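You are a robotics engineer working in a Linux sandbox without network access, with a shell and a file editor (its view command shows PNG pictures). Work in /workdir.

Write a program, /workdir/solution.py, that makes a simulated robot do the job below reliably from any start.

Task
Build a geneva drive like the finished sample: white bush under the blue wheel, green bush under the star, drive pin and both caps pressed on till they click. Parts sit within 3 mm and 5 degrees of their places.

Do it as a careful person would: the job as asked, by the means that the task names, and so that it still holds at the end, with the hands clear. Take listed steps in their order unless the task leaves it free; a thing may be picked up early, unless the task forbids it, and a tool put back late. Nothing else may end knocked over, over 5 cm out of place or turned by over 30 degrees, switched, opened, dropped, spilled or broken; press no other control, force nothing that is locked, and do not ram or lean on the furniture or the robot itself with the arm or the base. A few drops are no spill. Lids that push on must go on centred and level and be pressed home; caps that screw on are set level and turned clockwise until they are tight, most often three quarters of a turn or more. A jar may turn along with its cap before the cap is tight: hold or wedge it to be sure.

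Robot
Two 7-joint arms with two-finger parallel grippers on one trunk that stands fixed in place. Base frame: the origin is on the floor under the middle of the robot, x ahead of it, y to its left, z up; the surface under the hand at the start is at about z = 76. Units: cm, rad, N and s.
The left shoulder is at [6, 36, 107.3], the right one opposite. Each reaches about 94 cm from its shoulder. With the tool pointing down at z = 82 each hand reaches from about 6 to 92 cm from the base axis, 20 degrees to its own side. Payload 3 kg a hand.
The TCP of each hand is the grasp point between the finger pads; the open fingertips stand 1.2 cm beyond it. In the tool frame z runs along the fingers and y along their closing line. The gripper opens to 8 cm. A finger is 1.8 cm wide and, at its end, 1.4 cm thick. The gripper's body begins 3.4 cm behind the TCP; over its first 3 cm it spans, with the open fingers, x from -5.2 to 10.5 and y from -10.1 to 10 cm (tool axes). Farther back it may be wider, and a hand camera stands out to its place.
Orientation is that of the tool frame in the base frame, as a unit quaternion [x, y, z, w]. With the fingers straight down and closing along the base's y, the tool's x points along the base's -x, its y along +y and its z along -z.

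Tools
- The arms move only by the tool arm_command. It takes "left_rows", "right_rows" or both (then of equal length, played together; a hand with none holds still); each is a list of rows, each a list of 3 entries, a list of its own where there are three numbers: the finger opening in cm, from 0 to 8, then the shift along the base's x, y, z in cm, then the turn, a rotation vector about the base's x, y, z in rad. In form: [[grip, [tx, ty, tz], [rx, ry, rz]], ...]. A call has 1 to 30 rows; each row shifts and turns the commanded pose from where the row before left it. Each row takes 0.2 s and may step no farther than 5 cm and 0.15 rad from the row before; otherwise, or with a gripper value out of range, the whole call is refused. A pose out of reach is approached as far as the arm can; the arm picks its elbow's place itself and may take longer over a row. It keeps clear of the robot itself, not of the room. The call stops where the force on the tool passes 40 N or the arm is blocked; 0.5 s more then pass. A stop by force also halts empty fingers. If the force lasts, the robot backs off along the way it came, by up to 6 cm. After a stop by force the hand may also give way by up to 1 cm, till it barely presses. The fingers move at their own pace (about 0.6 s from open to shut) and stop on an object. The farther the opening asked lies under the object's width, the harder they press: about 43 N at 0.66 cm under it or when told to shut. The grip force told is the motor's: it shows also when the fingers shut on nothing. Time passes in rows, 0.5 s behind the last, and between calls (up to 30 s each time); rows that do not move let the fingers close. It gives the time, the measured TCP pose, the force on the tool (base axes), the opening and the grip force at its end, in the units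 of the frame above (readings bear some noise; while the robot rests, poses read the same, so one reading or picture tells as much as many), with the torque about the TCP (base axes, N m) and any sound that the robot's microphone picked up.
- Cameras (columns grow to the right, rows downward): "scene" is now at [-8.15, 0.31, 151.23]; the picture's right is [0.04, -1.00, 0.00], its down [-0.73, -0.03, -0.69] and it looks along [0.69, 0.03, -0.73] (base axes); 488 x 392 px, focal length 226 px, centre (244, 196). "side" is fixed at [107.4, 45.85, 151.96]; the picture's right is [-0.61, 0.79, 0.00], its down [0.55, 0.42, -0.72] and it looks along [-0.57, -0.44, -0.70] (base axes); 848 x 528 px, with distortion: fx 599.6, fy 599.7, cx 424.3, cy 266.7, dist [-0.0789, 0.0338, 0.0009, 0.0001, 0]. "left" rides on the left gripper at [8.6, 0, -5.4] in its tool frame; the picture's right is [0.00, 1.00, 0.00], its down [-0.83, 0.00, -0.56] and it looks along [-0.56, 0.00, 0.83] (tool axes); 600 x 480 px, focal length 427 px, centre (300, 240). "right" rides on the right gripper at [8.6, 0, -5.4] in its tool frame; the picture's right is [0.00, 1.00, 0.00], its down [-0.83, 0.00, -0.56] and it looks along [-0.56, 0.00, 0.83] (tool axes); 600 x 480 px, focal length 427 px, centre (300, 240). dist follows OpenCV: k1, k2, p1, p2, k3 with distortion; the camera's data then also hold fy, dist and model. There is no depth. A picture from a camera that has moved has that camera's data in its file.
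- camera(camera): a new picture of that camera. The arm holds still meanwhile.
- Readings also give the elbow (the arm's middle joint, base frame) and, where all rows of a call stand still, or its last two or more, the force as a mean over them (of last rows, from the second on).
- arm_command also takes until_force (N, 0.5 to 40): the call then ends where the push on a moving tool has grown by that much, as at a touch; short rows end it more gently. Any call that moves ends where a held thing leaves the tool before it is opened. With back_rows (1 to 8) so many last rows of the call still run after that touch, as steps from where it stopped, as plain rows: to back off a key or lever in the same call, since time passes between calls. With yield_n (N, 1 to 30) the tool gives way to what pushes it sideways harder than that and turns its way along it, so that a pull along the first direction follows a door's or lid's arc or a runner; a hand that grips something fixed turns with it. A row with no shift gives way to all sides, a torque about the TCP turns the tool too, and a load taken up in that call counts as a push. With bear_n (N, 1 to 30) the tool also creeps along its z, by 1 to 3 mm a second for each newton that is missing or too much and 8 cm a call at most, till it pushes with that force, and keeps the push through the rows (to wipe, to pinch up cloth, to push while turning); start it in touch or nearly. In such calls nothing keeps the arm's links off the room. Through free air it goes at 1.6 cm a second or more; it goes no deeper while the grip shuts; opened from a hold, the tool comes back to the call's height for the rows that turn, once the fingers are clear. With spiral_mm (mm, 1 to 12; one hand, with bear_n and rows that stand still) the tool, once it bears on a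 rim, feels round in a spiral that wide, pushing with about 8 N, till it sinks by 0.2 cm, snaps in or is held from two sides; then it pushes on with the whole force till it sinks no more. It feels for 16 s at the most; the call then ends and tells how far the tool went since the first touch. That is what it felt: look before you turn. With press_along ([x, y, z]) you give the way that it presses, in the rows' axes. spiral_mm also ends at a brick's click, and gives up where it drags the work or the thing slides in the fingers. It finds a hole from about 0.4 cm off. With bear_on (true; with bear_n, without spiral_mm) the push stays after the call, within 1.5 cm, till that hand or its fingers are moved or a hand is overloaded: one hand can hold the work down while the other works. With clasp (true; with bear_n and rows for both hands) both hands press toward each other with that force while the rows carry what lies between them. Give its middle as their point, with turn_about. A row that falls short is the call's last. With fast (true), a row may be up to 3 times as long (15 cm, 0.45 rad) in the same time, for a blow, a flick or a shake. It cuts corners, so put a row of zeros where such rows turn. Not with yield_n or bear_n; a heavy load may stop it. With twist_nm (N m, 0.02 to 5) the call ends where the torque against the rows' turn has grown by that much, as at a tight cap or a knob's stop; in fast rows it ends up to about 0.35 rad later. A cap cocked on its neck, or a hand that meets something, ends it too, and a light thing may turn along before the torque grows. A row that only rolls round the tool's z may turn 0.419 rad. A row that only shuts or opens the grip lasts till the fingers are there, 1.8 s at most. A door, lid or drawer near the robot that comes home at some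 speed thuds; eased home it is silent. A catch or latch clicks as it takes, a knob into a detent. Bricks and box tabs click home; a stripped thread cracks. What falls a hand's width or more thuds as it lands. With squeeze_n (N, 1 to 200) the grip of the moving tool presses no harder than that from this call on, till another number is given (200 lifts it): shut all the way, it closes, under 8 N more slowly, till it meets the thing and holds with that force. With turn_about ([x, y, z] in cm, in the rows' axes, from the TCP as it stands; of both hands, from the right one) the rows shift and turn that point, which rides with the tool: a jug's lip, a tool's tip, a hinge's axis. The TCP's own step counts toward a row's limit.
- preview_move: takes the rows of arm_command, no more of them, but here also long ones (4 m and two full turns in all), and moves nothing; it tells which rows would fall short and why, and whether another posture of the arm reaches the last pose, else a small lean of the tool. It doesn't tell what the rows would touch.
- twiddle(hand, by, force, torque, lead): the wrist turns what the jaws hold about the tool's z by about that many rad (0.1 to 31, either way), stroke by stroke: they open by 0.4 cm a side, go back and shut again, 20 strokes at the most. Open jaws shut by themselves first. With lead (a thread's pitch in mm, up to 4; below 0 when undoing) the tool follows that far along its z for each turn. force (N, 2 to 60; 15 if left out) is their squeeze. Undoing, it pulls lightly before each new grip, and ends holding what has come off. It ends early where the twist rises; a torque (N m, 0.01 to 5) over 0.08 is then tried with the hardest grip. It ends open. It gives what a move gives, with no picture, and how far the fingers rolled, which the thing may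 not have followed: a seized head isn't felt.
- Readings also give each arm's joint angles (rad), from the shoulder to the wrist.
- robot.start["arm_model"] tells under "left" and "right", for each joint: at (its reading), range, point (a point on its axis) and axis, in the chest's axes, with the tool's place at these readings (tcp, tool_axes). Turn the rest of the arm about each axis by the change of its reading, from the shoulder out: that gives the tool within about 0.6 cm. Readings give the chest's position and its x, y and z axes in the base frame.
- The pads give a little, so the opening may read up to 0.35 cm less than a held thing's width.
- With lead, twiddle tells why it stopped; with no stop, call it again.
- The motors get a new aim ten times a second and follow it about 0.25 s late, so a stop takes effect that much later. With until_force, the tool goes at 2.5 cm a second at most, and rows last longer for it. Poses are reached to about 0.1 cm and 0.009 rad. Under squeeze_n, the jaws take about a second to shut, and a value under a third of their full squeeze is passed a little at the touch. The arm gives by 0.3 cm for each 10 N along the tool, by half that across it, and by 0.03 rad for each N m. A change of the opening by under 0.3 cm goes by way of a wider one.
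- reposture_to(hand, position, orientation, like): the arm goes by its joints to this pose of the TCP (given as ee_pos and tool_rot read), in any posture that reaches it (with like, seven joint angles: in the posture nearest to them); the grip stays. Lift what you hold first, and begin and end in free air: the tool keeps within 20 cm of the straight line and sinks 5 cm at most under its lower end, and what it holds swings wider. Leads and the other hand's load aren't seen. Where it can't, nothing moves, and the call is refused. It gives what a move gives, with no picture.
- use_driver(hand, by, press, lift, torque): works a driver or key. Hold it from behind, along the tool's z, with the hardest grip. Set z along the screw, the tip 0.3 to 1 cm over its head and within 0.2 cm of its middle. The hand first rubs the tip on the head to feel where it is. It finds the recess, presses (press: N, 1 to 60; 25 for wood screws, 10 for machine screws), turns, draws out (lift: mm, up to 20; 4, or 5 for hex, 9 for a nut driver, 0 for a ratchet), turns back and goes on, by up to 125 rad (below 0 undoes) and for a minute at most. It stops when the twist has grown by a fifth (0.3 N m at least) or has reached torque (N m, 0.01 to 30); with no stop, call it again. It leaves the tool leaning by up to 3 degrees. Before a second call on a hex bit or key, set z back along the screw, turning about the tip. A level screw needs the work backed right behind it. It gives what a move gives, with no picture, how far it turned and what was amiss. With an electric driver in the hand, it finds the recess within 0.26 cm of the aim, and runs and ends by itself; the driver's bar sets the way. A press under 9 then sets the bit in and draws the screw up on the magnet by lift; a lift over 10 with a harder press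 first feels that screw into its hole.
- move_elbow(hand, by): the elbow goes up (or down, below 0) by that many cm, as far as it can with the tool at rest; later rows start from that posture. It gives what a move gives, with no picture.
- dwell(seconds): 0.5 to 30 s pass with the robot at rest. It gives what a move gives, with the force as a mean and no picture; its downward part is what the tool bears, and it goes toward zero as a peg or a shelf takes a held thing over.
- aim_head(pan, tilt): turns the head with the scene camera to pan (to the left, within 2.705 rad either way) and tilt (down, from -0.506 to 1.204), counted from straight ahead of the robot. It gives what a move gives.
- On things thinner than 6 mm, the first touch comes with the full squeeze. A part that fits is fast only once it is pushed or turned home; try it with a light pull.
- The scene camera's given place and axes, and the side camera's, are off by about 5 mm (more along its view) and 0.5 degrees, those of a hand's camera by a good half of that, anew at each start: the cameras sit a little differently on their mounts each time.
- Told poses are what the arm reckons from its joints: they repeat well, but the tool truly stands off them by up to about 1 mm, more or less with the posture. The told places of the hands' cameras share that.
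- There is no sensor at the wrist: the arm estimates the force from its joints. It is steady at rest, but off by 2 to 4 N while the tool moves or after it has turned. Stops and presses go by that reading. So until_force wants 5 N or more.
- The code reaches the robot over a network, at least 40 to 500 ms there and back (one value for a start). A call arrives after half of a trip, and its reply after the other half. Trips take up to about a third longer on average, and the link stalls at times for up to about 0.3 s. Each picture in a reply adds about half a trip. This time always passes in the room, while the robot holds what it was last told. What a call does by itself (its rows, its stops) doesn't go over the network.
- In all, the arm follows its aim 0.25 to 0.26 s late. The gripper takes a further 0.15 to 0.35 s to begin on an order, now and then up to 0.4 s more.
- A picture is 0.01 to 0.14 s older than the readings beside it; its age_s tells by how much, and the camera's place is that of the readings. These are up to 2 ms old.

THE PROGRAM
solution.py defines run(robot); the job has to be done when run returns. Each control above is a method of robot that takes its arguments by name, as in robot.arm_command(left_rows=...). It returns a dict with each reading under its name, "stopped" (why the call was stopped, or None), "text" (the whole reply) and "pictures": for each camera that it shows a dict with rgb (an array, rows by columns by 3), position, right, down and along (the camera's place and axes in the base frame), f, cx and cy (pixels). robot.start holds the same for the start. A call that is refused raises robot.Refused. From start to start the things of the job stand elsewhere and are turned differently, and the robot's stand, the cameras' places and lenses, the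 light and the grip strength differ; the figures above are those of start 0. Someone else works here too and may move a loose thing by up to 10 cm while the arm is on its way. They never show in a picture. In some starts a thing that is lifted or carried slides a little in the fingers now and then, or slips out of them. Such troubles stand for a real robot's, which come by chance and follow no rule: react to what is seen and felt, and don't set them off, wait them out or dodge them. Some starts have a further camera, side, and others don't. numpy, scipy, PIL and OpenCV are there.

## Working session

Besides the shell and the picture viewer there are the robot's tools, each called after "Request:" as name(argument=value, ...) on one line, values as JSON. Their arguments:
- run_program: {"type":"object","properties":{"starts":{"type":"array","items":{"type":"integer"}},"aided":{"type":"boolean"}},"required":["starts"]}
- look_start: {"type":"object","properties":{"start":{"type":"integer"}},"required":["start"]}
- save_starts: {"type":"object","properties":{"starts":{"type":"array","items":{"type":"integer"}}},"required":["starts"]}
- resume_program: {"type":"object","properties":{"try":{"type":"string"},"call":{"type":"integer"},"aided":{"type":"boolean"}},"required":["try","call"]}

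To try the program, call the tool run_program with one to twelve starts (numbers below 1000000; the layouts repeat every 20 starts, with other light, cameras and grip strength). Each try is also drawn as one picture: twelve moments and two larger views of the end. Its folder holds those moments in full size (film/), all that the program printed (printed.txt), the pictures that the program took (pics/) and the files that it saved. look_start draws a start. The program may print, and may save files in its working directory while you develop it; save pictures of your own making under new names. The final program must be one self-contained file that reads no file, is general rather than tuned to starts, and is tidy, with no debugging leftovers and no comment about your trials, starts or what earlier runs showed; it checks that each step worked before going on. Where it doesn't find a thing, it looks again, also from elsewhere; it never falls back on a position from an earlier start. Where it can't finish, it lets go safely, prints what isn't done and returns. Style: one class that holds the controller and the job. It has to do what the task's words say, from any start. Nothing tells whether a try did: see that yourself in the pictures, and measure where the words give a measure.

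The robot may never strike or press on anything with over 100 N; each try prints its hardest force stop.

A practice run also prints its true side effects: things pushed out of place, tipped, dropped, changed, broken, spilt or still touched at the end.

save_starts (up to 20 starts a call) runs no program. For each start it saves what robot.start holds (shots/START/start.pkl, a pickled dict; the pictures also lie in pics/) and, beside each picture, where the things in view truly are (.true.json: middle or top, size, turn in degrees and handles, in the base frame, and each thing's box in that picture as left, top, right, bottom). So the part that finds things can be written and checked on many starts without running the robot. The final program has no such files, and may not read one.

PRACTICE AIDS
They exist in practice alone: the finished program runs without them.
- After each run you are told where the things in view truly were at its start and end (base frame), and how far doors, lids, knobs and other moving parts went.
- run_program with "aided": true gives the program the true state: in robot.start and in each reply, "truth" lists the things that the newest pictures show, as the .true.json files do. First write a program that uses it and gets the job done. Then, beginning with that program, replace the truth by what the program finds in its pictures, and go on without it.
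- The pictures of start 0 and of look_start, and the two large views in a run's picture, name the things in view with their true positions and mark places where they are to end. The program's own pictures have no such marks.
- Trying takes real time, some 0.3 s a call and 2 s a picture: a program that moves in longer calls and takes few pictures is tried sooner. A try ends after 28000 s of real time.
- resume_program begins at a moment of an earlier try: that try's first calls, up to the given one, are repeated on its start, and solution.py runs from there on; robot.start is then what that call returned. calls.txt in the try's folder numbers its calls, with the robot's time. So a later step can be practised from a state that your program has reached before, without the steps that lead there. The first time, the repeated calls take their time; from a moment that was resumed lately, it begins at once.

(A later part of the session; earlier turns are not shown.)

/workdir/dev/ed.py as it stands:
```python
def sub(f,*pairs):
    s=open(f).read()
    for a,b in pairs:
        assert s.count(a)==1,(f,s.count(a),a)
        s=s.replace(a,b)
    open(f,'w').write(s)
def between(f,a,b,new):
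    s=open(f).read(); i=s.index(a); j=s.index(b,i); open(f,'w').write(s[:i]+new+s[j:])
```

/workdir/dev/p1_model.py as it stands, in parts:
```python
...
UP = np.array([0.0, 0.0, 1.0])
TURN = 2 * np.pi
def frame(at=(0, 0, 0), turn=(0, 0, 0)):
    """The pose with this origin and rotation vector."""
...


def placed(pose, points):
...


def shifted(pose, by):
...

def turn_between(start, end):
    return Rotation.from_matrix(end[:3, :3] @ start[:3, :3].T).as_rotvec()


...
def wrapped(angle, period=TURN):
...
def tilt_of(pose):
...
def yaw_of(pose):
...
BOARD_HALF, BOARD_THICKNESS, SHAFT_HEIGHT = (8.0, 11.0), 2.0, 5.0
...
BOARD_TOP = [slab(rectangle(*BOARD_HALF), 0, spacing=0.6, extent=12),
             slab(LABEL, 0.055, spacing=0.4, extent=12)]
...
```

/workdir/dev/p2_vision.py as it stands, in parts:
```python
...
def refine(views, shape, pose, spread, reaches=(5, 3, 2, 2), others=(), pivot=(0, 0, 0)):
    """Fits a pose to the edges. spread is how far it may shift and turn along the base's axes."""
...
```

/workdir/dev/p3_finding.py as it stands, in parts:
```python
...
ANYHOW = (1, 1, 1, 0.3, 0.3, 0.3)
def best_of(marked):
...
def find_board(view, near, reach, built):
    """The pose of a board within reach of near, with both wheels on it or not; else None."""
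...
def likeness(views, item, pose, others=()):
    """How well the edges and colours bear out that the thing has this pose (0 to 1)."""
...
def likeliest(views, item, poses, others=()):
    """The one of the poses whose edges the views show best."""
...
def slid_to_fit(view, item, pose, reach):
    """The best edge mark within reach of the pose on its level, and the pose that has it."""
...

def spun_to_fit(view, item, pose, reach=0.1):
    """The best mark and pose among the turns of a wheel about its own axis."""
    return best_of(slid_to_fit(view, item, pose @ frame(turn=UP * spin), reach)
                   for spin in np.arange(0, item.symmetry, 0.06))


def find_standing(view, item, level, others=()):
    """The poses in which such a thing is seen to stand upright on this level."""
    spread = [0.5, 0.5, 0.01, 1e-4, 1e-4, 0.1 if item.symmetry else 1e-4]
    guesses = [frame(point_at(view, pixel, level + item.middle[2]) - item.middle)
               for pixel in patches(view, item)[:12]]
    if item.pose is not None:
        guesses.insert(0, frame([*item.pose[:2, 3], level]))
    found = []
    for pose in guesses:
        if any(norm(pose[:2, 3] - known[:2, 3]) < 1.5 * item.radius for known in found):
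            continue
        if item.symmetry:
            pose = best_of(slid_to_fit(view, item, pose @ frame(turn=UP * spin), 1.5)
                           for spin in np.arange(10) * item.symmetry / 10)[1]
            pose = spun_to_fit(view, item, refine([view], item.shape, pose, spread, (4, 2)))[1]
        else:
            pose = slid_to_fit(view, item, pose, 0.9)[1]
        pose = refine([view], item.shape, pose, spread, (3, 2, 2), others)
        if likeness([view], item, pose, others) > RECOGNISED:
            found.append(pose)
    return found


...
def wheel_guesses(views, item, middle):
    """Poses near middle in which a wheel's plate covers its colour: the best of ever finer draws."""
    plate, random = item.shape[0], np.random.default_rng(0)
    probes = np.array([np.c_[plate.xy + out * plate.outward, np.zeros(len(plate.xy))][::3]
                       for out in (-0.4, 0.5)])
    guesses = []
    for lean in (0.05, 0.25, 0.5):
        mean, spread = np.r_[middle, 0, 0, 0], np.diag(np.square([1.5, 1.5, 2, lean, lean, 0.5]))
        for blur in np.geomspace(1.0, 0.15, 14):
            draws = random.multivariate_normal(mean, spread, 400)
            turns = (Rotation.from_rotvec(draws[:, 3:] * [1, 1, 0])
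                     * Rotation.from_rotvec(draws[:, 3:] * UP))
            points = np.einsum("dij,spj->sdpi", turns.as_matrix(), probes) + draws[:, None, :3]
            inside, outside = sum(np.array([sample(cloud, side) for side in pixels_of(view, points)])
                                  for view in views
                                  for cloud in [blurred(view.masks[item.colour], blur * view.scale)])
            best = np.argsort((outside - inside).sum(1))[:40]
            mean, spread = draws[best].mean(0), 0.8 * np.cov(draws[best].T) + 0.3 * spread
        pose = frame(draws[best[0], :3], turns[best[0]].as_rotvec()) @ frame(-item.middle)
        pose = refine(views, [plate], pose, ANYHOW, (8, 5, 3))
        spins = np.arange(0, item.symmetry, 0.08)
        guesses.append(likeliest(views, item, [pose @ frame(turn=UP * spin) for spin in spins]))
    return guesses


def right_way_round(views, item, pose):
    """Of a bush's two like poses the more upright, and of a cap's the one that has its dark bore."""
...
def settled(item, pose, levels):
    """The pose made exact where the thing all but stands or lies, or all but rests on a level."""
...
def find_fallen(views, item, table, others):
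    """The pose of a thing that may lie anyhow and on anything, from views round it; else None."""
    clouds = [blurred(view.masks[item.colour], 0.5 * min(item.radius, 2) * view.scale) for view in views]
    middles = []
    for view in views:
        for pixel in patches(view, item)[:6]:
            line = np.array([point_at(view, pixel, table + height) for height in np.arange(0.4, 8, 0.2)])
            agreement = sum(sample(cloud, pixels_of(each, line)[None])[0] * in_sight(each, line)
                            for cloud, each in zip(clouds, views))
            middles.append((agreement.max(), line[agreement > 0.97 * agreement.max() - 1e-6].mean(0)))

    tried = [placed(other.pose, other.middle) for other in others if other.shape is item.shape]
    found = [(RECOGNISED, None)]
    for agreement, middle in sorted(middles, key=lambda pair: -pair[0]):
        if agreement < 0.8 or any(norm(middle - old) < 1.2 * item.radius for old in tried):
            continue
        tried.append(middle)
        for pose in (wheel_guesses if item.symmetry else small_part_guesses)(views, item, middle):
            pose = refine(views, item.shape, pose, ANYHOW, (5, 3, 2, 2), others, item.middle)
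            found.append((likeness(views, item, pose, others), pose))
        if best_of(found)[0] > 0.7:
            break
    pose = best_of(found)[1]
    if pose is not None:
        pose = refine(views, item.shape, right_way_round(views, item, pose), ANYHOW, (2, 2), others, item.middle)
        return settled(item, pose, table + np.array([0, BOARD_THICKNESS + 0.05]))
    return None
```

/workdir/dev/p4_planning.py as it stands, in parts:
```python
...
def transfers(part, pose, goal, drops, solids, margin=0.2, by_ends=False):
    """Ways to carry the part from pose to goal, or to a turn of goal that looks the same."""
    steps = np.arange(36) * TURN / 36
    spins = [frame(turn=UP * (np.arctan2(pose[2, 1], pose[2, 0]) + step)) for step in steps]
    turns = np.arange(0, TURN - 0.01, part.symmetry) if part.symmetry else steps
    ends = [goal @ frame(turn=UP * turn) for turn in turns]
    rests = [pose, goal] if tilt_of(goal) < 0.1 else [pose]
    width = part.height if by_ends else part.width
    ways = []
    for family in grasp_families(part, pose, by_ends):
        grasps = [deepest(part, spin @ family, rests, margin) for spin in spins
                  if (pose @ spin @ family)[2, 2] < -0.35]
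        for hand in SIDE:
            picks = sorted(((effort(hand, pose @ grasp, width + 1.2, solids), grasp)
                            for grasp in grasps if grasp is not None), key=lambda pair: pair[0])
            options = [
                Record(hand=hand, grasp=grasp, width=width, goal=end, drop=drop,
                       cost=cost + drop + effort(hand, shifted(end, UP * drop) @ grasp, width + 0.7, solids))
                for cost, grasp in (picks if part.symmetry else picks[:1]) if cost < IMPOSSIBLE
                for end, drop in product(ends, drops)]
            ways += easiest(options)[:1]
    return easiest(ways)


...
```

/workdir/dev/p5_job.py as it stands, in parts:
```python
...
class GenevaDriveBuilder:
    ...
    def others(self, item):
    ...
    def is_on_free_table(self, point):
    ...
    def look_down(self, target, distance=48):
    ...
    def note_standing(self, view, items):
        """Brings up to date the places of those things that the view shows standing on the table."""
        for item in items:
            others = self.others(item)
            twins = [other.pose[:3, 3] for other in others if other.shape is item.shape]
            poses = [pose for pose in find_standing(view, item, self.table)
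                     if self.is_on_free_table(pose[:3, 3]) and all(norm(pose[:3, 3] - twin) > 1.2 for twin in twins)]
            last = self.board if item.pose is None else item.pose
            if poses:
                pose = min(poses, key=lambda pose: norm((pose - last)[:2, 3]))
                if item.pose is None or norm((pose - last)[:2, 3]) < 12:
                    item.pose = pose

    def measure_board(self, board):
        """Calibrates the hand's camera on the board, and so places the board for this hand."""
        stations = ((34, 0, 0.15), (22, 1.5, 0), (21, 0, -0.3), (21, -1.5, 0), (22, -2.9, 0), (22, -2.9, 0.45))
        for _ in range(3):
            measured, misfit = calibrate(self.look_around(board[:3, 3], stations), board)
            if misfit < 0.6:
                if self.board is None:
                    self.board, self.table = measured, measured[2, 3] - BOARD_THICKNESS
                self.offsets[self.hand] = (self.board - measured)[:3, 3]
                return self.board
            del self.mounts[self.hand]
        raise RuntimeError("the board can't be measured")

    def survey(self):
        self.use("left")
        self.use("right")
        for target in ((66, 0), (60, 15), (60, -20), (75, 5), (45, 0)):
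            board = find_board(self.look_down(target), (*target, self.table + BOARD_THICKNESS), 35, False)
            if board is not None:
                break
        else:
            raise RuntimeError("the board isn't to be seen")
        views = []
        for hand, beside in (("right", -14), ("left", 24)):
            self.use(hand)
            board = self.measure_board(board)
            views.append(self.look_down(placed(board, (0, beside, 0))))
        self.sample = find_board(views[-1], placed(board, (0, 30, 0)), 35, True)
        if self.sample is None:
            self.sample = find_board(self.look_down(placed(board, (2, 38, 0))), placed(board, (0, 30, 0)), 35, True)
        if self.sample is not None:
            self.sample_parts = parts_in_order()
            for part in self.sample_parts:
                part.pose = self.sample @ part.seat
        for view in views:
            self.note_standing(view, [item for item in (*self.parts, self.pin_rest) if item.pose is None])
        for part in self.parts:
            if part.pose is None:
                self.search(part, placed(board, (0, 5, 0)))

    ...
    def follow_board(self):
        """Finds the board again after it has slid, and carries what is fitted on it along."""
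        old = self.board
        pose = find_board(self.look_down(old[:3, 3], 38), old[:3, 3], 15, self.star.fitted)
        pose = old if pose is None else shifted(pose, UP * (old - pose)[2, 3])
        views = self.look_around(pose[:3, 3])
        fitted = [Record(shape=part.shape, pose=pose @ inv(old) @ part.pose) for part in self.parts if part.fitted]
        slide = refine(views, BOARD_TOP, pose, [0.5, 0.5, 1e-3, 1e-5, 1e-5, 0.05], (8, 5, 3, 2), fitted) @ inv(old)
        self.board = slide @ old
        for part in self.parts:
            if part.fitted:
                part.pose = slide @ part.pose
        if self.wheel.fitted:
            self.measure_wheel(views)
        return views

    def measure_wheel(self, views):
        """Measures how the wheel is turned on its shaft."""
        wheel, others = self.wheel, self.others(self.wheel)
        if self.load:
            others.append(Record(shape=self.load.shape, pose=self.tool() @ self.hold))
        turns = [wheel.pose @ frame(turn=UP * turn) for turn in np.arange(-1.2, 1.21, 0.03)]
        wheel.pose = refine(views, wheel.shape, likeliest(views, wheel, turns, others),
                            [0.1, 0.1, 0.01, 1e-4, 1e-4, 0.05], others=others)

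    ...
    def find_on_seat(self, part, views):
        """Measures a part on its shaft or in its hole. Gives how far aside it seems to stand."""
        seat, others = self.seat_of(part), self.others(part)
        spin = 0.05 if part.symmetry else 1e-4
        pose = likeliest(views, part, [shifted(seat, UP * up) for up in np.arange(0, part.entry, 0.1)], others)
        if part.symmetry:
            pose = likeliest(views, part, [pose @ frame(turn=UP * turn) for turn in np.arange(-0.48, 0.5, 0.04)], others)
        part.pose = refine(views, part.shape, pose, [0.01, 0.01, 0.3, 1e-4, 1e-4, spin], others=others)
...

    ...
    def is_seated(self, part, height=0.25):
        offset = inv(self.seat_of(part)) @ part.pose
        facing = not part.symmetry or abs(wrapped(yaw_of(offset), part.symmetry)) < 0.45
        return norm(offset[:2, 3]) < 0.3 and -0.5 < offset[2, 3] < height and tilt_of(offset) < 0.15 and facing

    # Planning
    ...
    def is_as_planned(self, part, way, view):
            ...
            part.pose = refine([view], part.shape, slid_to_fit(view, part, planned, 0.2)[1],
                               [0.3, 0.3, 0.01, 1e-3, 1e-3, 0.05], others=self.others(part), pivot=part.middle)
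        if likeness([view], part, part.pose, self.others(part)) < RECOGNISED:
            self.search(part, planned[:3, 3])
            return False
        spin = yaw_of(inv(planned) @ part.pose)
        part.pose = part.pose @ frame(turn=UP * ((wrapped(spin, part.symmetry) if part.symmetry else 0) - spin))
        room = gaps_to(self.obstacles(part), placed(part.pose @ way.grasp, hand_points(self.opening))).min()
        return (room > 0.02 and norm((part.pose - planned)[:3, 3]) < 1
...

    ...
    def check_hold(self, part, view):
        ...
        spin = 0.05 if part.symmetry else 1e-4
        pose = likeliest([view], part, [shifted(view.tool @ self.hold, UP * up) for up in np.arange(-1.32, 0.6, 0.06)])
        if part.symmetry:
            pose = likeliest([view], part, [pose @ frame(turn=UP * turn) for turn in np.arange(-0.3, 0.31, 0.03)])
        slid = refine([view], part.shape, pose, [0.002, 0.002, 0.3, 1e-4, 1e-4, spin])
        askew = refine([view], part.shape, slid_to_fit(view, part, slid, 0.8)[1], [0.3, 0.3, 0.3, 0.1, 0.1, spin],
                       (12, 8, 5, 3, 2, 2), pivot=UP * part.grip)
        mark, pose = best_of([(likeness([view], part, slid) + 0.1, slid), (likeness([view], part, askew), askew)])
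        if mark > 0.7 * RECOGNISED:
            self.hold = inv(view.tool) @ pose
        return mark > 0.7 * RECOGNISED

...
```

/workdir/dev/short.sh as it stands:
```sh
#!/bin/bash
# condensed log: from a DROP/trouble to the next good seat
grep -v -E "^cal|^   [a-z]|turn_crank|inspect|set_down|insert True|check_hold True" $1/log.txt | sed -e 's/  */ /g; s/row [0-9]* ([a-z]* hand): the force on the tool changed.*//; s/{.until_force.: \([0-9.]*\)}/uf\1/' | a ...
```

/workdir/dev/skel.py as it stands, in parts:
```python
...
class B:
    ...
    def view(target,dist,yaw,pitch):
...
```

View /workdir/dev/m.png

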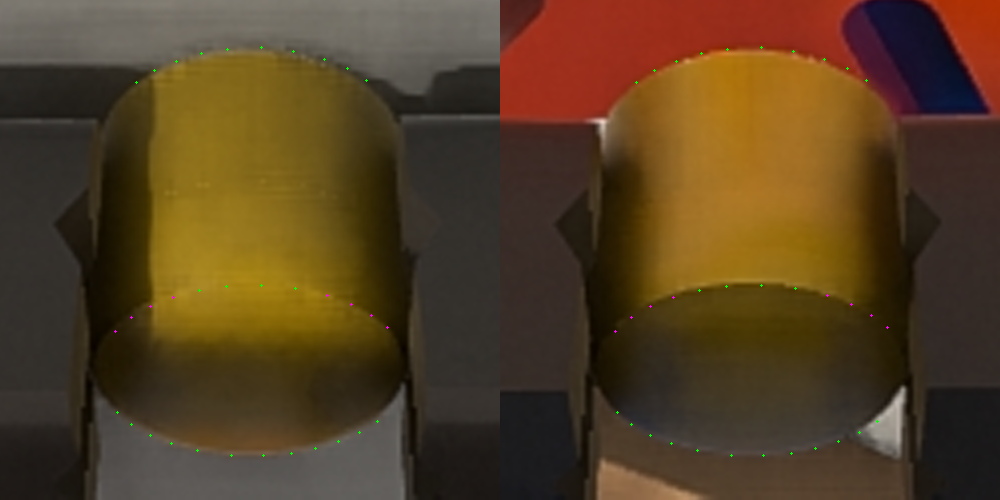

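```bash
cd /workdir/dev; cat > e1.py <<'E'
from ed import *
sub('p3_finding.py',
("""    if pose is not None:
        pose = refine(views, item.shape, right_way_round(views, item, pose), ANYHOW, (2, 2), others, item.middle)
        return settled(item, pose, table + np.array([0, BOARD_THICKNESS + 0.05]))
    return None
""","""    if pose is None:
        return None
    pose = refine(views, item.shape, right_way_round(views, item, pose), ANYHOW, (2, 2), others, item.middle)
    return settled(item, pose, table + np.array([0, BOARD_THICKNESS + 0.05]))
"""),
("""        spins = np.arange(0, item.symmetry, 0.08)
        guesses.append(likeliest(views, item, [pose @ frame(turn=UP * spin) for spin in spins]))
""","""        guesses.append(likeliest(views, item, spun(pose, np.arange(0, item.symmetry, 0.08))))
"""),
("""    return best_of(slid_to_fit(view, item, pose @ frame(turn=UP * spin), reach)
                   for spin in np.arange(0, item.symmetry, 0.06))
""","""    return best_of(slid_to_fit(view, item, each, reach) for each in spun(pose, np.arange(0, item.symmetry, step)))
"""),
("def spun_to_fit(view, item, pose, reach=0.1):","def spun_to_fit(view, item, pose, step, reach):"),
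("""            pose = best_of(slid_to_fit(view, item, pose @ frame(turn=UP * spin), 1.5)
                           for spin in np.arange(10) * item.symmetry / 10)[1]
            pose = spun_to_fit(view, item, refine([view], item.shape, pose, spread, (4, 2)))[1]
""","""            pose = spun_to_fit(view, item, pose, item.symmetry / 10, 1.5)
            pose = spun_to_fit(view, item, refine([view], item.shape, pose, spread, (4, 2)), 0.06, 0.1)
"""),
('''    """The best mark and pose among the turns of a wheel about its own axis."""
    return best_of(slid_to_fit(view, item, each, reach) for each in spun(pose, np.arange(0, item.symmetry, step)))
''','''    """The best pose within reach among the turns of a wheel about its own axis."""
    turns = spun(pose, np.arange(0, item.symmetry, step))
    return best_of(slid_to_fit(view, item, each, reach) for each in turns)[1]
'''))
sub('p1_model.py',
("""def turn_between(start, end):""",'''def spun(pose, angles):
    """The pose after each of these turns about its own z."""
    return [pose @ frame(turn=UP * angle) for angle in angles]


def lifted(pose, heights):
    return [shifted(pose, UP * height) for height in heights]


def turn_between(start, end):'''))
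sub('p4_planning.py',
("""    spins = [frame(turn=UP * (np.arctan2(pose[2, 1], pose[2, 0]) + step)) for step in steps]
    turns = np.arange(0, TURN - 0.01, part.symmetry) if part.symmetry else steps
    ends = [goal @ frame(turn=UP * turn) for turn in turns]
""","""    spins = spun(np.eye(4), np.arctan2(pose[2, 1], pose[2, 0]) + steps)
    ends = spun(goal, np.arange(0, TURN - 0.01, part.symmetry) if part.symmetry else steps)
"""))
sub('p5_job.py',
("""            others = self.others(item)
            twins = [other.pose[:3, 3] for other in others if other.shape is item.shape]
            poses = [pose for pose in find_standing(view, item, self.table)
                     if self.is_on_free_table(pose[:3, 3]) and all(norm(pose[:3, 3] - twin) > 1.2 for twin in twins)]
""","""            twins = [other.pose[:3, 3] for other in self.others(item) if other.shape is item.shape]
            poses = [pose for pose in find_standing(view, item, self.table)
                     if self.is_on_free_table(pose[:3, 3])
                     and all(norm(pose[:3, 3] - twin) > 1.2 for twin in twins)]
"""),
("""        stations = ((34, 0, 0.15), (22, 1.5, 0), (21, 0, -0.3), (21, -1.5, 0), (22, -2.9, 0), (22, -2.9, 0.45))
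""","""        stations = ((34, 0, 0.15), (22, 1.5, 0), (21, 0, -0.3),
                    (21, -1.5, 0), (22, -2.9, 0), (22, -2.9, 0.45))
"""),
("""        self.sample = find_board(views[-1], placed(board, (0, 30, 0)), 35, True)
        if self.sample is None:
            self.sample = find_board(self.look_down(placed(board, (2, 38, 0))), placed(board, (0, 30, 0)), 35, True)
""","""        aside = placed(board, (0, 30, 0))
        self.sample = find_board(views[-1], aside, 35, True)
        if self.sample is None:
            self.sample = find_board(self.look_down(placed(board, (2, 38, 0))), aside, 35, True)
"""),
("""        fitted = [Record(shape=part.shape, pose=pose @ inv(old) @ part.pose) for part in self.parts if part.fitted]
        slide = refine(views, BOARD_TOP, pose, [0.5, 0.5, 1e-3, 1e-5, 1e-5, 0.05], (8, 5, 3, 2), fitted) @ inv(old)
        self.board = slide @ old
        for part in self.parts:
            if part.fitted:
                part.pose = slide @ part.pose
""","""        fitted = [part for part in self.parts if part.fitted]
        hiding = [Record(shape=part.shape, pose=pose @ inv(old) @ part.pose) for part in fitted]
        self.board = refine(views, BOARD_TOP, pose, [0.5, 0.5, 1e-3, 1e-5, 1e-5, 0.05], (8, 5, 3, 2), hiding)
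        for part in fitted:
            part.pose = self.board @ inv(old) @ part.pose
"""),
("""        turns = [wheel.pose @ frame(turn=UP * turn) for turn in np.arange(-1.2, 1.21, 0.03)]
""","""        turns = spun(wheel.pose, np.arange(-1.2, 1.21, 0.03))
"""),
("""        pose = likeliest(views, part, [shifted(seat, UP * up) for up in np.arange(0, part.entry, 0.1)], others)
""","""        pose = likeliest(views, part, lifted(seat, np.arange(0, part.entry, 0.1)), others)
"""),
("""[pose @ frame(turn=UP * turn) for turn in np.arange(-0.48, 0.5, 0.04)]""","spun(pose, np.arange(-0.48, 0.5, 0.04))"),
("""        facing = not part.symmetry or abs(wrapped(yaw_of(offset), part.symmetry)) < 0.45
        return norm(offset[:2, 3]) < 0.3 and -0.5 < offset[2, 3] < height and tilt_of(offset) < 0.15 and facing
""","""        return (norm(offset[:2, 3]) < 0.3 and -0.5 < offset[2, 3] < height and tilt_of(offset) < 0.15
                and (not part.symmetry or abs(wrapped(yaw_of(offset), part.symmetry)) < 0.45))
"""),
("""                               [0.3, 0.3, 0.01, 1e-3, 1e-3, 0.05], others=self.others(part), pivot=part.middle)
""","""                               [0.3, 0.3, 0.01, 1e-3, 1e-3, 0.05], others=self.others(part),
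                               pivot=part.middle)
"""),
("""        part.pose = part.pose @ frame(turn=UP * ((wrapped(spin, part.symmetry) if part.symmetry else 0) - spin))
""","""        visible_spin = wrapped(spin, part.symmetry) if part.symmetry else 0
        part.pose = part.pose @ frame(turn=UP * (visible_spin - spin))
"""),
("[shifted(view.tool @ self.hold, UP * up) for up in np.arange(-1.32, 0.6, 0.06)]","lifted(view.tool @ self.hold, np.arange(-1.32, 0.6, 0.06))"),
("[pose @ frame(turn=UP * turn) for turn in np.arange(-0.3, 0.31, 0.03)]","spun(pose, np.arange(-0.3, 0.31, 0.03))"),
("""        askew = refine([view], part.shape, slid_to_fit(view, part, slid, 0.8)[1], [0.3, 0.3, 0.3, 0.1, 0.1, spin],
                       (12, 8, 5, 3, 2, 2), pivot=UP * part.grip)
        mark, pose = best_of([(likeness([view], part, slid) + 0.1, slid), (likeness([view], part, askew), askew)])
""","""        askew = refine([view], part.shape, slid_to_fit(view, part, slid, 0.8)[1],
                       [0.3, 0.3, 0.3, 0.1, 0.1, spin], (12, 8, 5, 3, 2, 2), pivot=UP * part.grip)
        mark, pose = best_of([(likeness([view], part, slid) + 0.1, slid),
                              (likeness([view], part, askew), askew)])
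"""))
E
python e1.py; awk 'length>110{print FILENAME": "FNR": "length}' p*.py; grep -n spun_to_fit *.py; python build.py harness; for d in ../runs/011_*; do echo $d; bash short.sh $d | head -8; done
```

```text
p5_job.py: 404: 111
e1.py:20:("def spun_to_fit(view, item, pose, reach=0.1):","def spun_to_fit(view, item, pose, step, reach):"),
e1.py:23:            pose = spun_to_fit(view, item, refine([view], item.shape, pose, spread, (4, 2)))[1]
e1.py:24:""","""            pose = spun_to_fit(view, item, pose, item.symmetry / 10, 1.5)
e1.py:25:            pose = spun_to_fit(view, item, refine([view], item.shape, pose, spread, (4, 2)), 0.06, 0.1)
p3_finding.py:100:def spun_to_fit(view, item, pose, step, reach):
p3_finding.py:118:            pose = spun_to_fit(view, item, pose, item.symmetry / 10, 1.5)
p3_finding.py:119:            pose = spun_to_fit(view, item, refine([view], item.shape, pose, spread, (4, 2)), 0.06, 0.1)
1485 lines
../runs/011_start100
 #77 t120 l pick False [ 56.49 -10.91 76.02] t0 y-14.5 L [0.2, 0.84]
 #78 t120 l way_to_seat blue wheel cpu11 l 0.5 leans 0.00 0.00 goal t0 drop 0 w1.6 L []
 #87 t132 l pick True [ 56.48 -10.86 76.02] t0 y-15.2 hold [-0.04 0. 0.86] w 1.52 f 41 L [0.01, 0.84]
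 #96 t147 l find_on_seat 0.07 [70.83 16.41 79.18] t0 y89.8 off [ 0.01 -0.01 0.1 ] L [0.79]
../runs/011_start101
../runs/011_start102
../runs/011_start103
../runs/011_start104
../runs/011_start105
 #174 t258 r search [49.86 -7.03 76.02] t0 y0.8 L [0.94, 0.93]
 #174 t258 r pick False [49.86 -7.03 76.02] t0 y0.8 L []
 #175 t258 r way_to_seat wheel's cap cpu26 r 2.9 leans 0.00 0.00 goal t0 drop 0 w1.8 L []
 #184 t272 r pick True [49.81 -7.1 76.01] t0 y0.8 hold [-0.03 -0.01 0.6 ] w 1.73 f 35 L [0.0, 0.88]
 #190 280.4 uf16 [70.73, -3.61, 83.5] F [0.0, -3.6, 3.8] w 1.73 snap 
 #193 t284 r find_on_seat 0.05 [70.75 -3.52 82.07] t0 y-0.1 off [-0. -0. -0.] L [0.95]
../runs/011_start106
../runs/011_start107
```

Request:
run_program(starts=[108,109,110,111,112,113,114,115,116,117,118,119])

```text
start 108: the program ran to its end; ended at 592 s after 333 calls; force stops 0; side effects: none; picture: runs/012_start108/film.png
truly, at the start (base frame, cm): short bush middle [46.4, 33.2, 76.5], turned 74.0 degrees; long bush middle [56.2, 37.2, 77.0], turned 29.0 degrees; drive wheel middle [38.3, -10.0, 77.5], turned 145.0 degrees; star wheel middle [56.9, -10.1, 77.0], turned -112.0 degrees; drive pin middle [59.6, 26.9, 78.2], turned 120.0 degrees; shaft cap middle [41.1, 1.3, 76.7], turned 136.0 degrees; shaft cap middle [48.4, 27.2, 76.7], turned -127.0 degrees; finished geneva sample middle [55.5, 52.0, 79.8], turned -90.0 degrees; pin rest middle [61.0, 32.0, 76.7], turned -90.0 degrees; geneva drive board middle [55.0, 12.0, 79.5], turned -90.0 degrees; model carrier middle [77.1, 15.2, 80.5], turned -91.0 degrees; hand wheel middle [89.8, 54.5, 96.7], turned to -0.0 degrees (shut 0.0, open 360.0); brake model middle [81.6, 63.2, 87.2], turned -90.0 degrees
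truly, at the end (base frame, cm): short bush middle [55.9, 16.6, 78.6], turned 56.0 degrees; long bush middle [56.0, 9.7, 79.1], turned -91.0 degrees; drive wheel middle [56.0, 16.6, 80.5], turned 92.0 degrees; star wheel middle [56.0, 9.6, 81.0], turned -89.0 degrees; drive pin middle [55.8, 20.1, 81.4], turned 120.0 degrees; shaft cap middle [56.0, 9.7, 82.9], turned 126.0 degrees; shaft cap middle [55.9, 16.7, 82.9], turned -147.0 degrees; finished geneva sample middle [55.5, 52.0, 79.8], turned -90.0 degrees; pin rest middle [61.0, 32.0, 76.7], turned -90.0 degrees; brake lever middle [76.0, 43.6, 90.0], turned to 0.0 degrees (shut 0.0, open -35.0); geneva drive board middle [55.2, 12.1, 79.5], turned -89.0 degrees
truly, parts that move: hand wheel turns from 0 (shut) to 360 (open) degrees: -0 at the start, -0 to -0 on the way, -0 at the end; brake lever turns from 0 (shut) to -35 (open) degrees: 0 at the start, 0 to 0 on the way, 0 at the end

start 109: the program ran to its end; ended at 430 s after 242 calls; force stops 0; side effects: none; picture: runs/012_start109/film.png
truly, at the start (base frame, cm): short bush middle [63.8, 6.2, 76.5], turned 6.0 degrees; long bush middle [64.6, 16.2, 77.0], turned -179.0 degrees; drive wheel middle [56.0, -28.6, 77.5], turned 92.0 degrees; star wheel middle [70.3, -30.3, 77.0], turned -73.0 degrees; drive pin middle [80.9, -3.1, 78.2], turned 162.0 degrees; shaft cap middle [56.7, -12.0, 76.7], turned -114.0 degrees; shaft cap middle [56.1, 12.9, 76.7], turned 50.0 degrees; finished geneva sample middle [70.5, 32.0, 79.8], turned -90.0 degrees; pin rest middle [76.0, 12.0, 76.7], turned -90.0 degrees; brake lever middle [91.0, 23.6, 90.0], turned to 0.0 degrees (shut 0.0, open -35.0); geneva drive board middle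 [70.0, -8.0, 79.5], turned -90.0 degrees
truly, at the end (base frame, cm): short bush middle [70.9, -3.4, 78.6], turned -15.0 degrees; long bush middle [70.8, -10.5, 79.1], turned -169.0 degrees; drive wheel middle [70.9, -3.4, 80.5], turned 92.0 degrees; star wheel middle [70.9, -10.4, 81.0], turned -90.0 degrees; drive pin middle [70.7, 0.1, 81.4], turned 102.0 degrees; shaft cap middle [70.8, -3.4, 82.9], turned -96.0 degrees; shaft cap middle [70.9, -10.4, 82.9], turned 30.0 degrees; finished geneva sample middle [70.5, 32.0, 79.8], turned -90.0 degrees
truly, parts that move: brake lever turns from 0 (shut) to -35 (open) degrees: 0 at the start, 0 to 0 on the way, 0 at the end

start 110: the program ran to its end; ended at 306 s after 205 calls; force stops 0; side effects: none; picture: runs/012_start110/film.png
truly, at the start (base frame, cm): short bush middle [50.8, 22.0, 76.5], turned 164.0 degrees; long bush middle [49.2, 0.4, 77.0], turned -131.0 degrees; drive wheel middle [50.7, -12.2, 77.5], turned -70.0 degrees; star wheel middle [70.0, -13.4, 77.0], turned 112.0 degrees; drive pin middle [60.4, 23.0, 78.2], turned -16.0 degrees; shaft cap middle [65.4, 24.6, 76.7], turned 18.0 degrees; shaft cap middle [64.7, 30.8, 76.7], turned -3.0 degrees; finished geneva sample middle [65.5, 47.0, 79.8], turned -90.0 degrees; geneva drive board middle [65.0, 7.0, 79.5], turned -90.0 degrees; pin rest middle [71.0, 27.0, 76.7], turned -90.0 degrees; brake lever middle [86.0, 38.6, 90.0], turned to 0.0 degrees (shut 0.0, open -35.0); model carrier middle [87.1, 10.2, 80.5], turned -91.0 degrees
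truly, at the end (base frame, cm): short bush middle [65.9, 11.5, 78.6], turned 153.0 degrees; long bush middle [65.8, 4.5, 79.1], turned -121.0 degrees; drive wheel middle [65.9, 11.5, 80.5], turned 89.0 degrees; star wheel middle [65.8, 4.5, 81.0], turned 150.0 degrees; drive pin middle [65.9, 14.9, 81.4], turned -36.0 degrees; shaft cap middle [65.9, 11.5, 82.9], turned -2.0 degrees; shaft cap middle [65.8, 4.5, 82.9], turned 7.0 degrees; finished geneva sample middle [65.5, 47.0, 79.8], turned -90.0 degrees; pin rest middle [71.0, 27.0, 76.7], turned -90.0 degrees
truly, parts that move: brake lever turns from 0 (shut) to -35 (open) degrees: 0 at the start, 0 to 0 on the way, 0 at the end; hand wheel turns from 0 (shut) to 360 (open) degrees: -0 at the start, -0 to -0 on the way, -0 at the end

start 111: the program ran to its end; ended at 360 s after 203 calls; force stops 0; side effects: none; picture: runs/012_start111/film.png
truly, at the start (base frame, cm): short bush middle [64.2, 8.9, 76.5], turned 137.0 degrees; long bush middle [51.3, 2.7, 77.0], turned 150.0 degrees; drive wheel middle [48.5, -19.7, 77.5], turned -104.0 degrees; star wheel middle [64.2, -28.2, 77.0], turned -164.0 degrees; drive pin middle [49.5, -10.2, 78.2], turned 150.0 degrees; shaft cap middle [53.6, -10.0, 76.7], turned -176.0 degrees; shaft cap middle [49.4, 8.5, 76.7], turned 93.0 degrees; finished geneva sample middle [65.5, 32.0, 79.8], turned -90.0 degrees; pin rest middle [71.0, 12.0, 76.7], turned -90.0 degrees; geneva drive board middle [65.0, -8.0, 79.5], turned -90.0 degrees; brake model middle [91.6, 43.2, 87.2], turned -90.0 degrees; model carrier middle [87.1, -4.8, 80.5], turned -91.0 degrees
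truly, at the end (base frame, cm): short bush middle [65.9, -3.4, 78.6], turned 125.0 degrees; long bush middle [65.9, -10.4, 79.1], turned 159.0 degrees; drive wheel middle [65.8, -3.5, 80.5], turned 88.0 degrees; star wheel middle [65.9, -10.4, 81.0], turned -150.0 degrees; drive pin middle [65.9, 0.1, 81.4], turned 160.0 degrees; shaft cap middle [65.9, -3.4, 82.9], turned -156.0 degrees; shaft cap middle [65.9, -10.4, 82.9], turned 73.0 degrees; finished geneva sample middle [65.5, 32.0, 79.8], turned -90.0 degrees

start 112: the program ran to its end; ended at 398 s after 211 calls; force stops 0; side effects: none; picture: runs/012_start112/film.png
truly, at the start (base frame, cm): short bush middle [51.0, 10.3, 76.5], turned -34.0 degrees; long bush middle [36.5, 14.7, 77.0], turned 51.0 degrees; drive wheel middle [44.0, -30.8, 77.5], turned -25.0 degrees; star wheel middle [60.4, -29.0, 77.0], turned -96.0 degrees; drive pin middle [38.4, 8.1, 78.2], turned 19.0 degrees; shaft cap middle [41.7, -3.6, 76.7], turned -66.0 degrees; shaft cap middle [45.4, 13.2, 76.7], turned -109.0 degrees; brake lever middle [76.0, 23.6, 90.0], turned to 0.0 degrees (shut 0.0, open -35.0); pin rest middle [61.0, 12.0, 76.7], turned -90.0 degrees; finished geneva sample middle [55.5, 32.0, 79.8], turned -90.0 degrees; geneva drive board middle [55.0, -8.0, 79.5], turned -90.0 degrees; hand wheel middle [89.8, 34.4, 96.7], turned to -0.0 degrees (shut 0.0, open 360.0); model carrier middle [77.1, -4.8, 80.5], turned -91.0 degrees
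truly, at the end (base frame, cm): short bush middle [55.9, -3.6, 78.6], turned -46.0 degrees; long bush middle [55.9, -10.6, 79.1], turned 51.0 degrees; drive wheel middle [55.9, -3.6, 80.5], turned 90.0 degrees; star wheel middle [55.9, -10.6, 81.0], turned -90.0 degrees; drive pin middle [55.9, -0.1, 81.4], turned 8.0 degrees; shaft cap middle [55.9, -3.6, 82.9], turned -58.0 degrees; shaft cap middle [55.9, -10.6, 82.9], turned -129.0 degrees; finished geneva sample middle [55.5, 32.0, 79.8], turned -90.0 degrees; brake lever middle [76.0, 23.6, 90.0], turned to 0.0 degrees (shut 0.0, open -35.0)
truly, parts that move: brake lever turns from 0 (shut) to -35 (open) degrees: 0 at the start, 0 to 0 on the way, 0 at the end; hand wheel turns from 0 (shut) to 360 (open) degrees: -0 at the start, -0 to -0 on the way, -0 at the end

start 113: the program ran to its end; ended at 334 s after 213 calls; force stops 0; side effects: none; picture: runs/012_start113/film.png
truly, at the start (base frame, cm): short bush middle [62.4, -17.7, 76.5], turned -55.0 degrees; long bush middle [67.4, 18.4, 77.0], turned 157.0 degrees; drive wheel middle [59.7, -26.0, 77.5], turned -171.0 degrees; star wheel middle [74.9, -24.9, 77.0], turned 154.0 degrees; drive pin middle [59.7, 12.6, 78.2], turned 27.0 degrees; shaft cap middle [53.5, 9.7, 76.7], turned -173.0 degrees; shaft cap middle [58.7, -1.5, 76.7], turned 83.0 degrees; pin rest middle [76.0, 17.0, 76.7], turned -90.0 degrees; geneva drive board middle [70.0, -3.0, 79.5], turned -90.0 degrees; finished geneva sample middle [70.5, 37.0, 79.8], turned -90.0 degrees; brake lever middle [91.0, 28.6, 90.0], turned to 0.0 degrees (shut 0.0, open -35.0); model carrier middle [92.1, 0.2, 80.5], turned -91.0 degrees
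truly, at the end (base frame, cm): short bush middle [70.8, 1.5, 78.6], turned -57.0 degrees; long bush middle [70.8, -5.5, 79.1], turned 127.0 degrees; drive wheel middle [70.8, 1.5, 80.5], turned 89.0 degrees; star wheel middle [70.8, -5.5, 81.0], turned 150.0 degrees; drive pin middle [70.9, 5.0, 81.4], turned 7.0 degrees; shaft cap middle [70.8, -5.5, 82.9], turned 167.0 degrees; shaft cap middle [70.8, 1.5, 82.9], turned 113.0 degrees; finished geneva sample middle [70.5, 37.0, 79.8], turned -90.0 degrees
truly, parts that move: brake lever turns from 0 (shut) to -35 (open) degrees: 0 at the start, 0 to 0 on the way, 0 at the end

start 114: the program ran to its end; ended at 362 s after 213 calls; force stops 0; side effects: none; picture: runs/012_start114/film.png
truly, at the start (base frame, cm): short bush middle [44.4, 14.5, 76.5], turned 11.0 degrees; long bush middle [60.1, 23.5, 77.0], turned -57.0 degrees; drive wheel middle [40.6, 0.7, 77.5], turned -13.0 degrees; star wheel middle [66.1, -18.5, 77.0], turned -95.0 degrees; drive pin middle [51.8, 23.5, 78.2], turned 142.0 degrees; shaft cap middle [52.5, 16.2, 76.7], turned -5.0 degrees; shaft cap middle [46.9, 21.6, 76.7], turned 53.0 degrees; geneva drive board middle [60.0, 2.0, 79.5], turned -90.0 degrees; finished geneva sample middle [60.5, 42.0, 79.8], turned -90.0 degrees; brake lever middle [81.0, 33.6, 90.0], turned to 0.0 degrees (shut 0.0, open -35.0); pin rest middle [66.0, 22.0, 76.7], turned -90.0 degrees; model carrier middle [82.1, 5.2, 80.5], turned -91.0 degrees
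truly, at the end (base frame, cm): short bush middle [60.8, 6.5, 78.6], turned 1.0 degrees; long bush middle [60.8, -0.5, 79.1], turned -87.0 degrees; drive wheel middle [60.8, 6.5, 80.5], turned 89.0 degrees; star wheel middle [60.8, -0.5, 81.0], turned -90.0 degrees; drive pin middle [60.9, 10.0, 81.4], turned 123.0 degrees; shaft cap middle [60.9, 6.5, 82.9], turned -16.0 degrees; shaft cap middle [60.8, -0.5, 82.9], turned 33.0 degrees; finished geneva sample middle [60.5, 42.0, 79.8], turned -90.0 degrees; brake lever middle [81.0, 33.6, 90.0], turned to 0.0 degrees (shut 0.0, open -35.0); pin rest middle [66.0, 22.0, 76.7], turned -90.0 degrees
truly, parts that move: brake lever turns from 0 (shut) to -35 (open) degrees: 0 at the start, 0 to 0 on the way, 0 at the end

start 115: the program ran to its end; ended at 437 s after 217 calls; force stops 0; side effects: none; picture: runs/012_start115/film.png
truly, at the start (base frame, cm): short bush middle [48.4, -0.7, 76.5], turned 170.0 degrees; long bush middle [49.1, 25.3, 77.0], turned -77.0 degrees; drive wheel middle [50.8, -22.4, 77.5], turned 6.0 degrees; star wheel middle [67.0, -25.3, 77.0], turned -70.0 degrees; drive pin middle [53.5, -9.6, 78.2], turned 124.0 degrees; shaft cap middle [53.8, 15.6, 76.7], turned -34.0 degrees; shaft cap middle [64.5, 14.5, 76.7], turned 34.0 degrees; brake lever middle [86.0, 28.6, 90.0], turned to 0.0 degrees (shut 0.0, open -35.0); finished geneva sample middle [65.5, 37.0, 79.8], turned -90.0 degrees; geneva drive board middle [65.0, -3.0, 79.5], turned -90.0 degrees; pin rest middle [71.0, 17.0, 76.7], turned -90.0 degrees
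truly, at the end (base frame, cm): short bush middle [65.9, 1.4, 78.6], turned -176.0 degrees; long bush middle [65.9, -5.6, 79.1], turned -77.0 degrees; drive wheel middle [65.9, 1.4, 80.5], turned 91.0 degrees; star wheel middle [65.9, -5.5, 81.0], turned -30.0 degrees; drive pin middle [65.8, 4.9, 81.4], turned 144.0 degrees; shaft cap middle [65.9, -5.6, 82.9], turned -42.0 degrees; shaft cap middle [65.9, 1.4, 82.9], turned 13.0 degrees; finished geneva sample middle [65.5, 37.0, 79.8], turned -90.0 degrees
truly, parts that move: brake lever turns from 0 (shut) to -35 (open) degrees: 0 at the start, 0 to 0 on the way, 0 at the end

start 116: the program ran to its end; ended at 643 s after 366 calls; force stops 0; side effects: none; picture: runs/012_start116/film.png
truly, at the start (base frame, cm): short bush middle [49.9, 3.3, 76.5], turned 168.0 degrees; long bush middle [49.7, -10.1, 77.0], turned 32.0 degrees; drive wheel middle [53.9, -24.7, 77.5], turned -69.0 degrees; star wheel middle [69.1, -25.5, 77.0], turned 105.0 degrees; drive pin middle [48.0, -4.5, 78.2], turned -84.0 degrees; shaft cap middle [72.6, 10.9, 76.7], turned -110.0 degrees; shaft cap middle [58.8, 14.7, 76.7], turned -127.0 degrees; geneva drive board middle [65.0, -3.0, 79.5], turned -90.0 degrees; pin rest middle [71.0, 17.0, 76.7], turned -90.0 degrees; finished geneva sample middle [65.5, 37.0, 79.8], turned -90.0 degrees; brake lever middle [86.0, 28.6, 90.0], turned to 0.0 degrees (shut 0.0, open -35.0); model carrier middle [87.1, 0.2, 80.5], turned -91.0 degrees
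truly, at the end (base frame, cm): short bush middle [65.8, 1.4, 78.6], turned 174.0 degrees; long bush middle [65.8, -5.5, 79.1], turned 165.0 degrees; drive wheel middle [65.8, 1.4, 80.5], turned 91.0 degrees; star wheel middle [65.8, -5.6, 81.0], turned 90.0 degrees; drive pin middle [65.7, 4.9, 81.4], turned -83.0 degrees; shaft cap middle [65.8, 1.5, 82.9], turned -28.0 degrees; shaft cap middle [65.8, -5.5, 82.9], turned -130.0 degrees; finished geneva sample middle [65.5, 37.0, 79.8], turned -90.0 degrees
truly, parts that move: brake lever turns from 0 (shut) to -35 (open) degrees: 0 at the start, 0 to 0 on the way, 0 at the end

start 117: the program ran to its end; ended at 384 s after 207 calls; force stops 0; side effects: none; picture: runs/012_start117/film.png
truly, at the start (base frame, cm): short bush middle [61.2, -6.3, 76.5], turned -35.0 degrees; long bush middle [57.1, 4.3, 77.0], turned -147.0 degrees; drive wheel middle [55.9, -19.5, 77.5], turned -123.0 degrees; star wheel middle [71.2, -20.9, 77.0], turned 178.0 degrees; drive pin middle [83.0, 16.4, 78.2], turned -72.0 degrees; shaft cap middle [60.9, -2.0, 76.7], turned -95.0 degrees; shaft cap middle [61.9, 22.1, 76.7], turned -152.0 degrees; finished geneva sample middle [75.5, 42.0, 79.8], turned -90.0 degrees; pin rest middle [81.0, 22.0, 76.7], turned -90.0 degrees; geneva drive board middle [75.0, 2.0, 79.5], turned -90.0 degrees; brake lever middle [96.0, 33.6, 90.0], turned to 0.0 degrees (shut 0.0, open -35.0)
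truly, at the end (base frame, cm): short bush middle [75.9, 6.4, 78.6], turned -14.0 degrees; long bush middle [75.9, -0.5, 79.1], turned -127.0 degrees; drive wheel middle [75.9, 6.5, 80.5], turned 92.0 degrees; star wheel middle [75.9, -0.5, 81.0], turned -150.0 degrees; drive pin middle [75.8, 9.9, 81.4], turned -132.0 degrees; shaft cap middle [75.9, 6.5, 82.9], turned -112.0 degrees; shaft cap middle [75.9, -0.5, 82.9], turned -162.0 degrees; finished geneva sample middle [75.5, 42.0, 79.8], turned -90.0 degrees
truly, parts that move: brake lever turns from 0 (shut) to -35 (open) degrees: 0 at the start, 0 to 0 on the way, 0 at the end

start 118: the program ran to its end; ended at 462 s after 268 calls; force stops 0; side effects: none; picture: runs/012_start118/film.png
truly, at the start (base frame, cm): short bush middle [64.2, 30.4, 76.5], turned 115.0 degrees; long bush middle [52.0, -1.2, 77.0], turned 61.0 degrees; drive wheel middle [45.7, -12.0, 77.5], turned 141.0 degrees; star wheel middle [64.6, -13.8, 77.0], turned -177.0 degrees; drive pin middle [49.3, 16.6, 78.2], turned -95.0 degrees; shaft cap middle [60.7, 25.6, 76.7], turned -21.0 degrees; shaft cap middle [47.9, 22.9, 76.7], turned -65.0 degrees; finished geneva sample middle [65.5, 47.0, 79.8], turned -90.0 degrees; pin rest middle [71.0, 27.0, 76.7], turned -90.0 degrees; brake lever middle [86.0, 38.6, 90.0], turned to 0.0 degrees (shut 0.0, open -35.0); geneva drive board middle [65.0, 7.0, 79.5], turned -90.0 degrees
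truly, at the end (base frame, cm): short bush middle [65.9, 11.4, 78.6], turned 124.0 degrees; long bush middle [65.9, 4.5, 79.1], turned 95.0 degrees; drive wheel middle [65.9, 11.4, 80.5], turned 90.0 degrees; star wheel middle [65.8, 4.4, 81.0], turned -150.0 degrees; drive pin middle [65.9, 14.9, 81.4], turned -105.0 degrees; shaft cap middle [65.9, 11.4, 82.9], turned -51.0 degrees; shaft cap middle [65.9, 4.4, 82.9], turned -85.0 degrees; finished geneva sample middle [65.5, 47.0, 79.8], turned -90.0 degrees; pin rest middle [71.0, 27.0, 76.7], turned -90.0 degrees
truly, parts that move: brake lever turns from 0 (shut) to -35 (open) degrees: 0 at the start, 0 to 0 on the way, 0 at the end; hand wheel turns from 0 (shut) to 360 (open) degrees: -0 at the start, -0 to -0 on the way, -0 at the end

start 119: the program ran to its end; ended at 499 s after 249 calls; force stops 0; side effects: none; picture: runs/012_start119/film.png
truly, at the start (base frame, cm): short bush middle [38.4, 14.3, 76.5], turned 36.0 degrees; long bush middle [36.3, 7.3, 77.0], turned -48.0 degrees; drive wheel middle [38.5, -3.9, 77.5], turned -67.0 degrees; star wheel middle [60.8, -15.7, 77.0], turned -83.0 degrees; drive pin middle [45.6, 32.4, 78.2], turned -78.0 degrees; shaft cap middle [42.2, 19.5, 76.7], turned -166.0 degrees; shaft cap middle [48.8, 23.8, 76.7], turned 92.0 degrees; geneva drive board middle [55.0, 7.0, 79.5], turned -90.0 degrees; finished geneva sample middle [55.5, 47.0, 79.8], turned -90.0 degrees; brake lever middle [76.0, 38.6, 90.0], turned to 0.0 degrees (shut 0.0, open -35.0); pin rest middle [61.0, 27.0, 76.7], turned -90.0 degrees; model carrier middle [77.1, 10.2, 80.5], turned -91.0 degrees
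truly, at the end (base frame, cm): short bush middle [55.9, 11.5, 78.6], turned 16.0 degrees; long bush middle [55.8, 4.5, 79.1], turned -24.0 degrees; drive wheel middle [55.9, 11.5, 80.5], turned 90.0 degrees; star wheel middle [55.9, 4.5, 81.0], turned -90.0 degrees; drive pin middle [55.9, 15.0, 81.4], turned -109.0 degrees; shaft cap middle [55.9, 11.5, 82.9], turned -176.0 degrees; shaft cap middle [55.9, 4.5, 82.9], turned 72.0 degrees; finished geneva sample middle [55.5, 47.0, 79.8], turned -90.0 degrees; brake lever middle [76.0, 38.6, 90.0], turned to 0.0 degrees (shut 0.0, open -35.0); pin rest middle [61.0, 27.0, 76.7], turned -90.0 degrees
truly, parts that move: brake lever turns from 0 (shut) to -35 (open) degrees: 0 at the start, 0 to 0 on the way, 0 at the end
```

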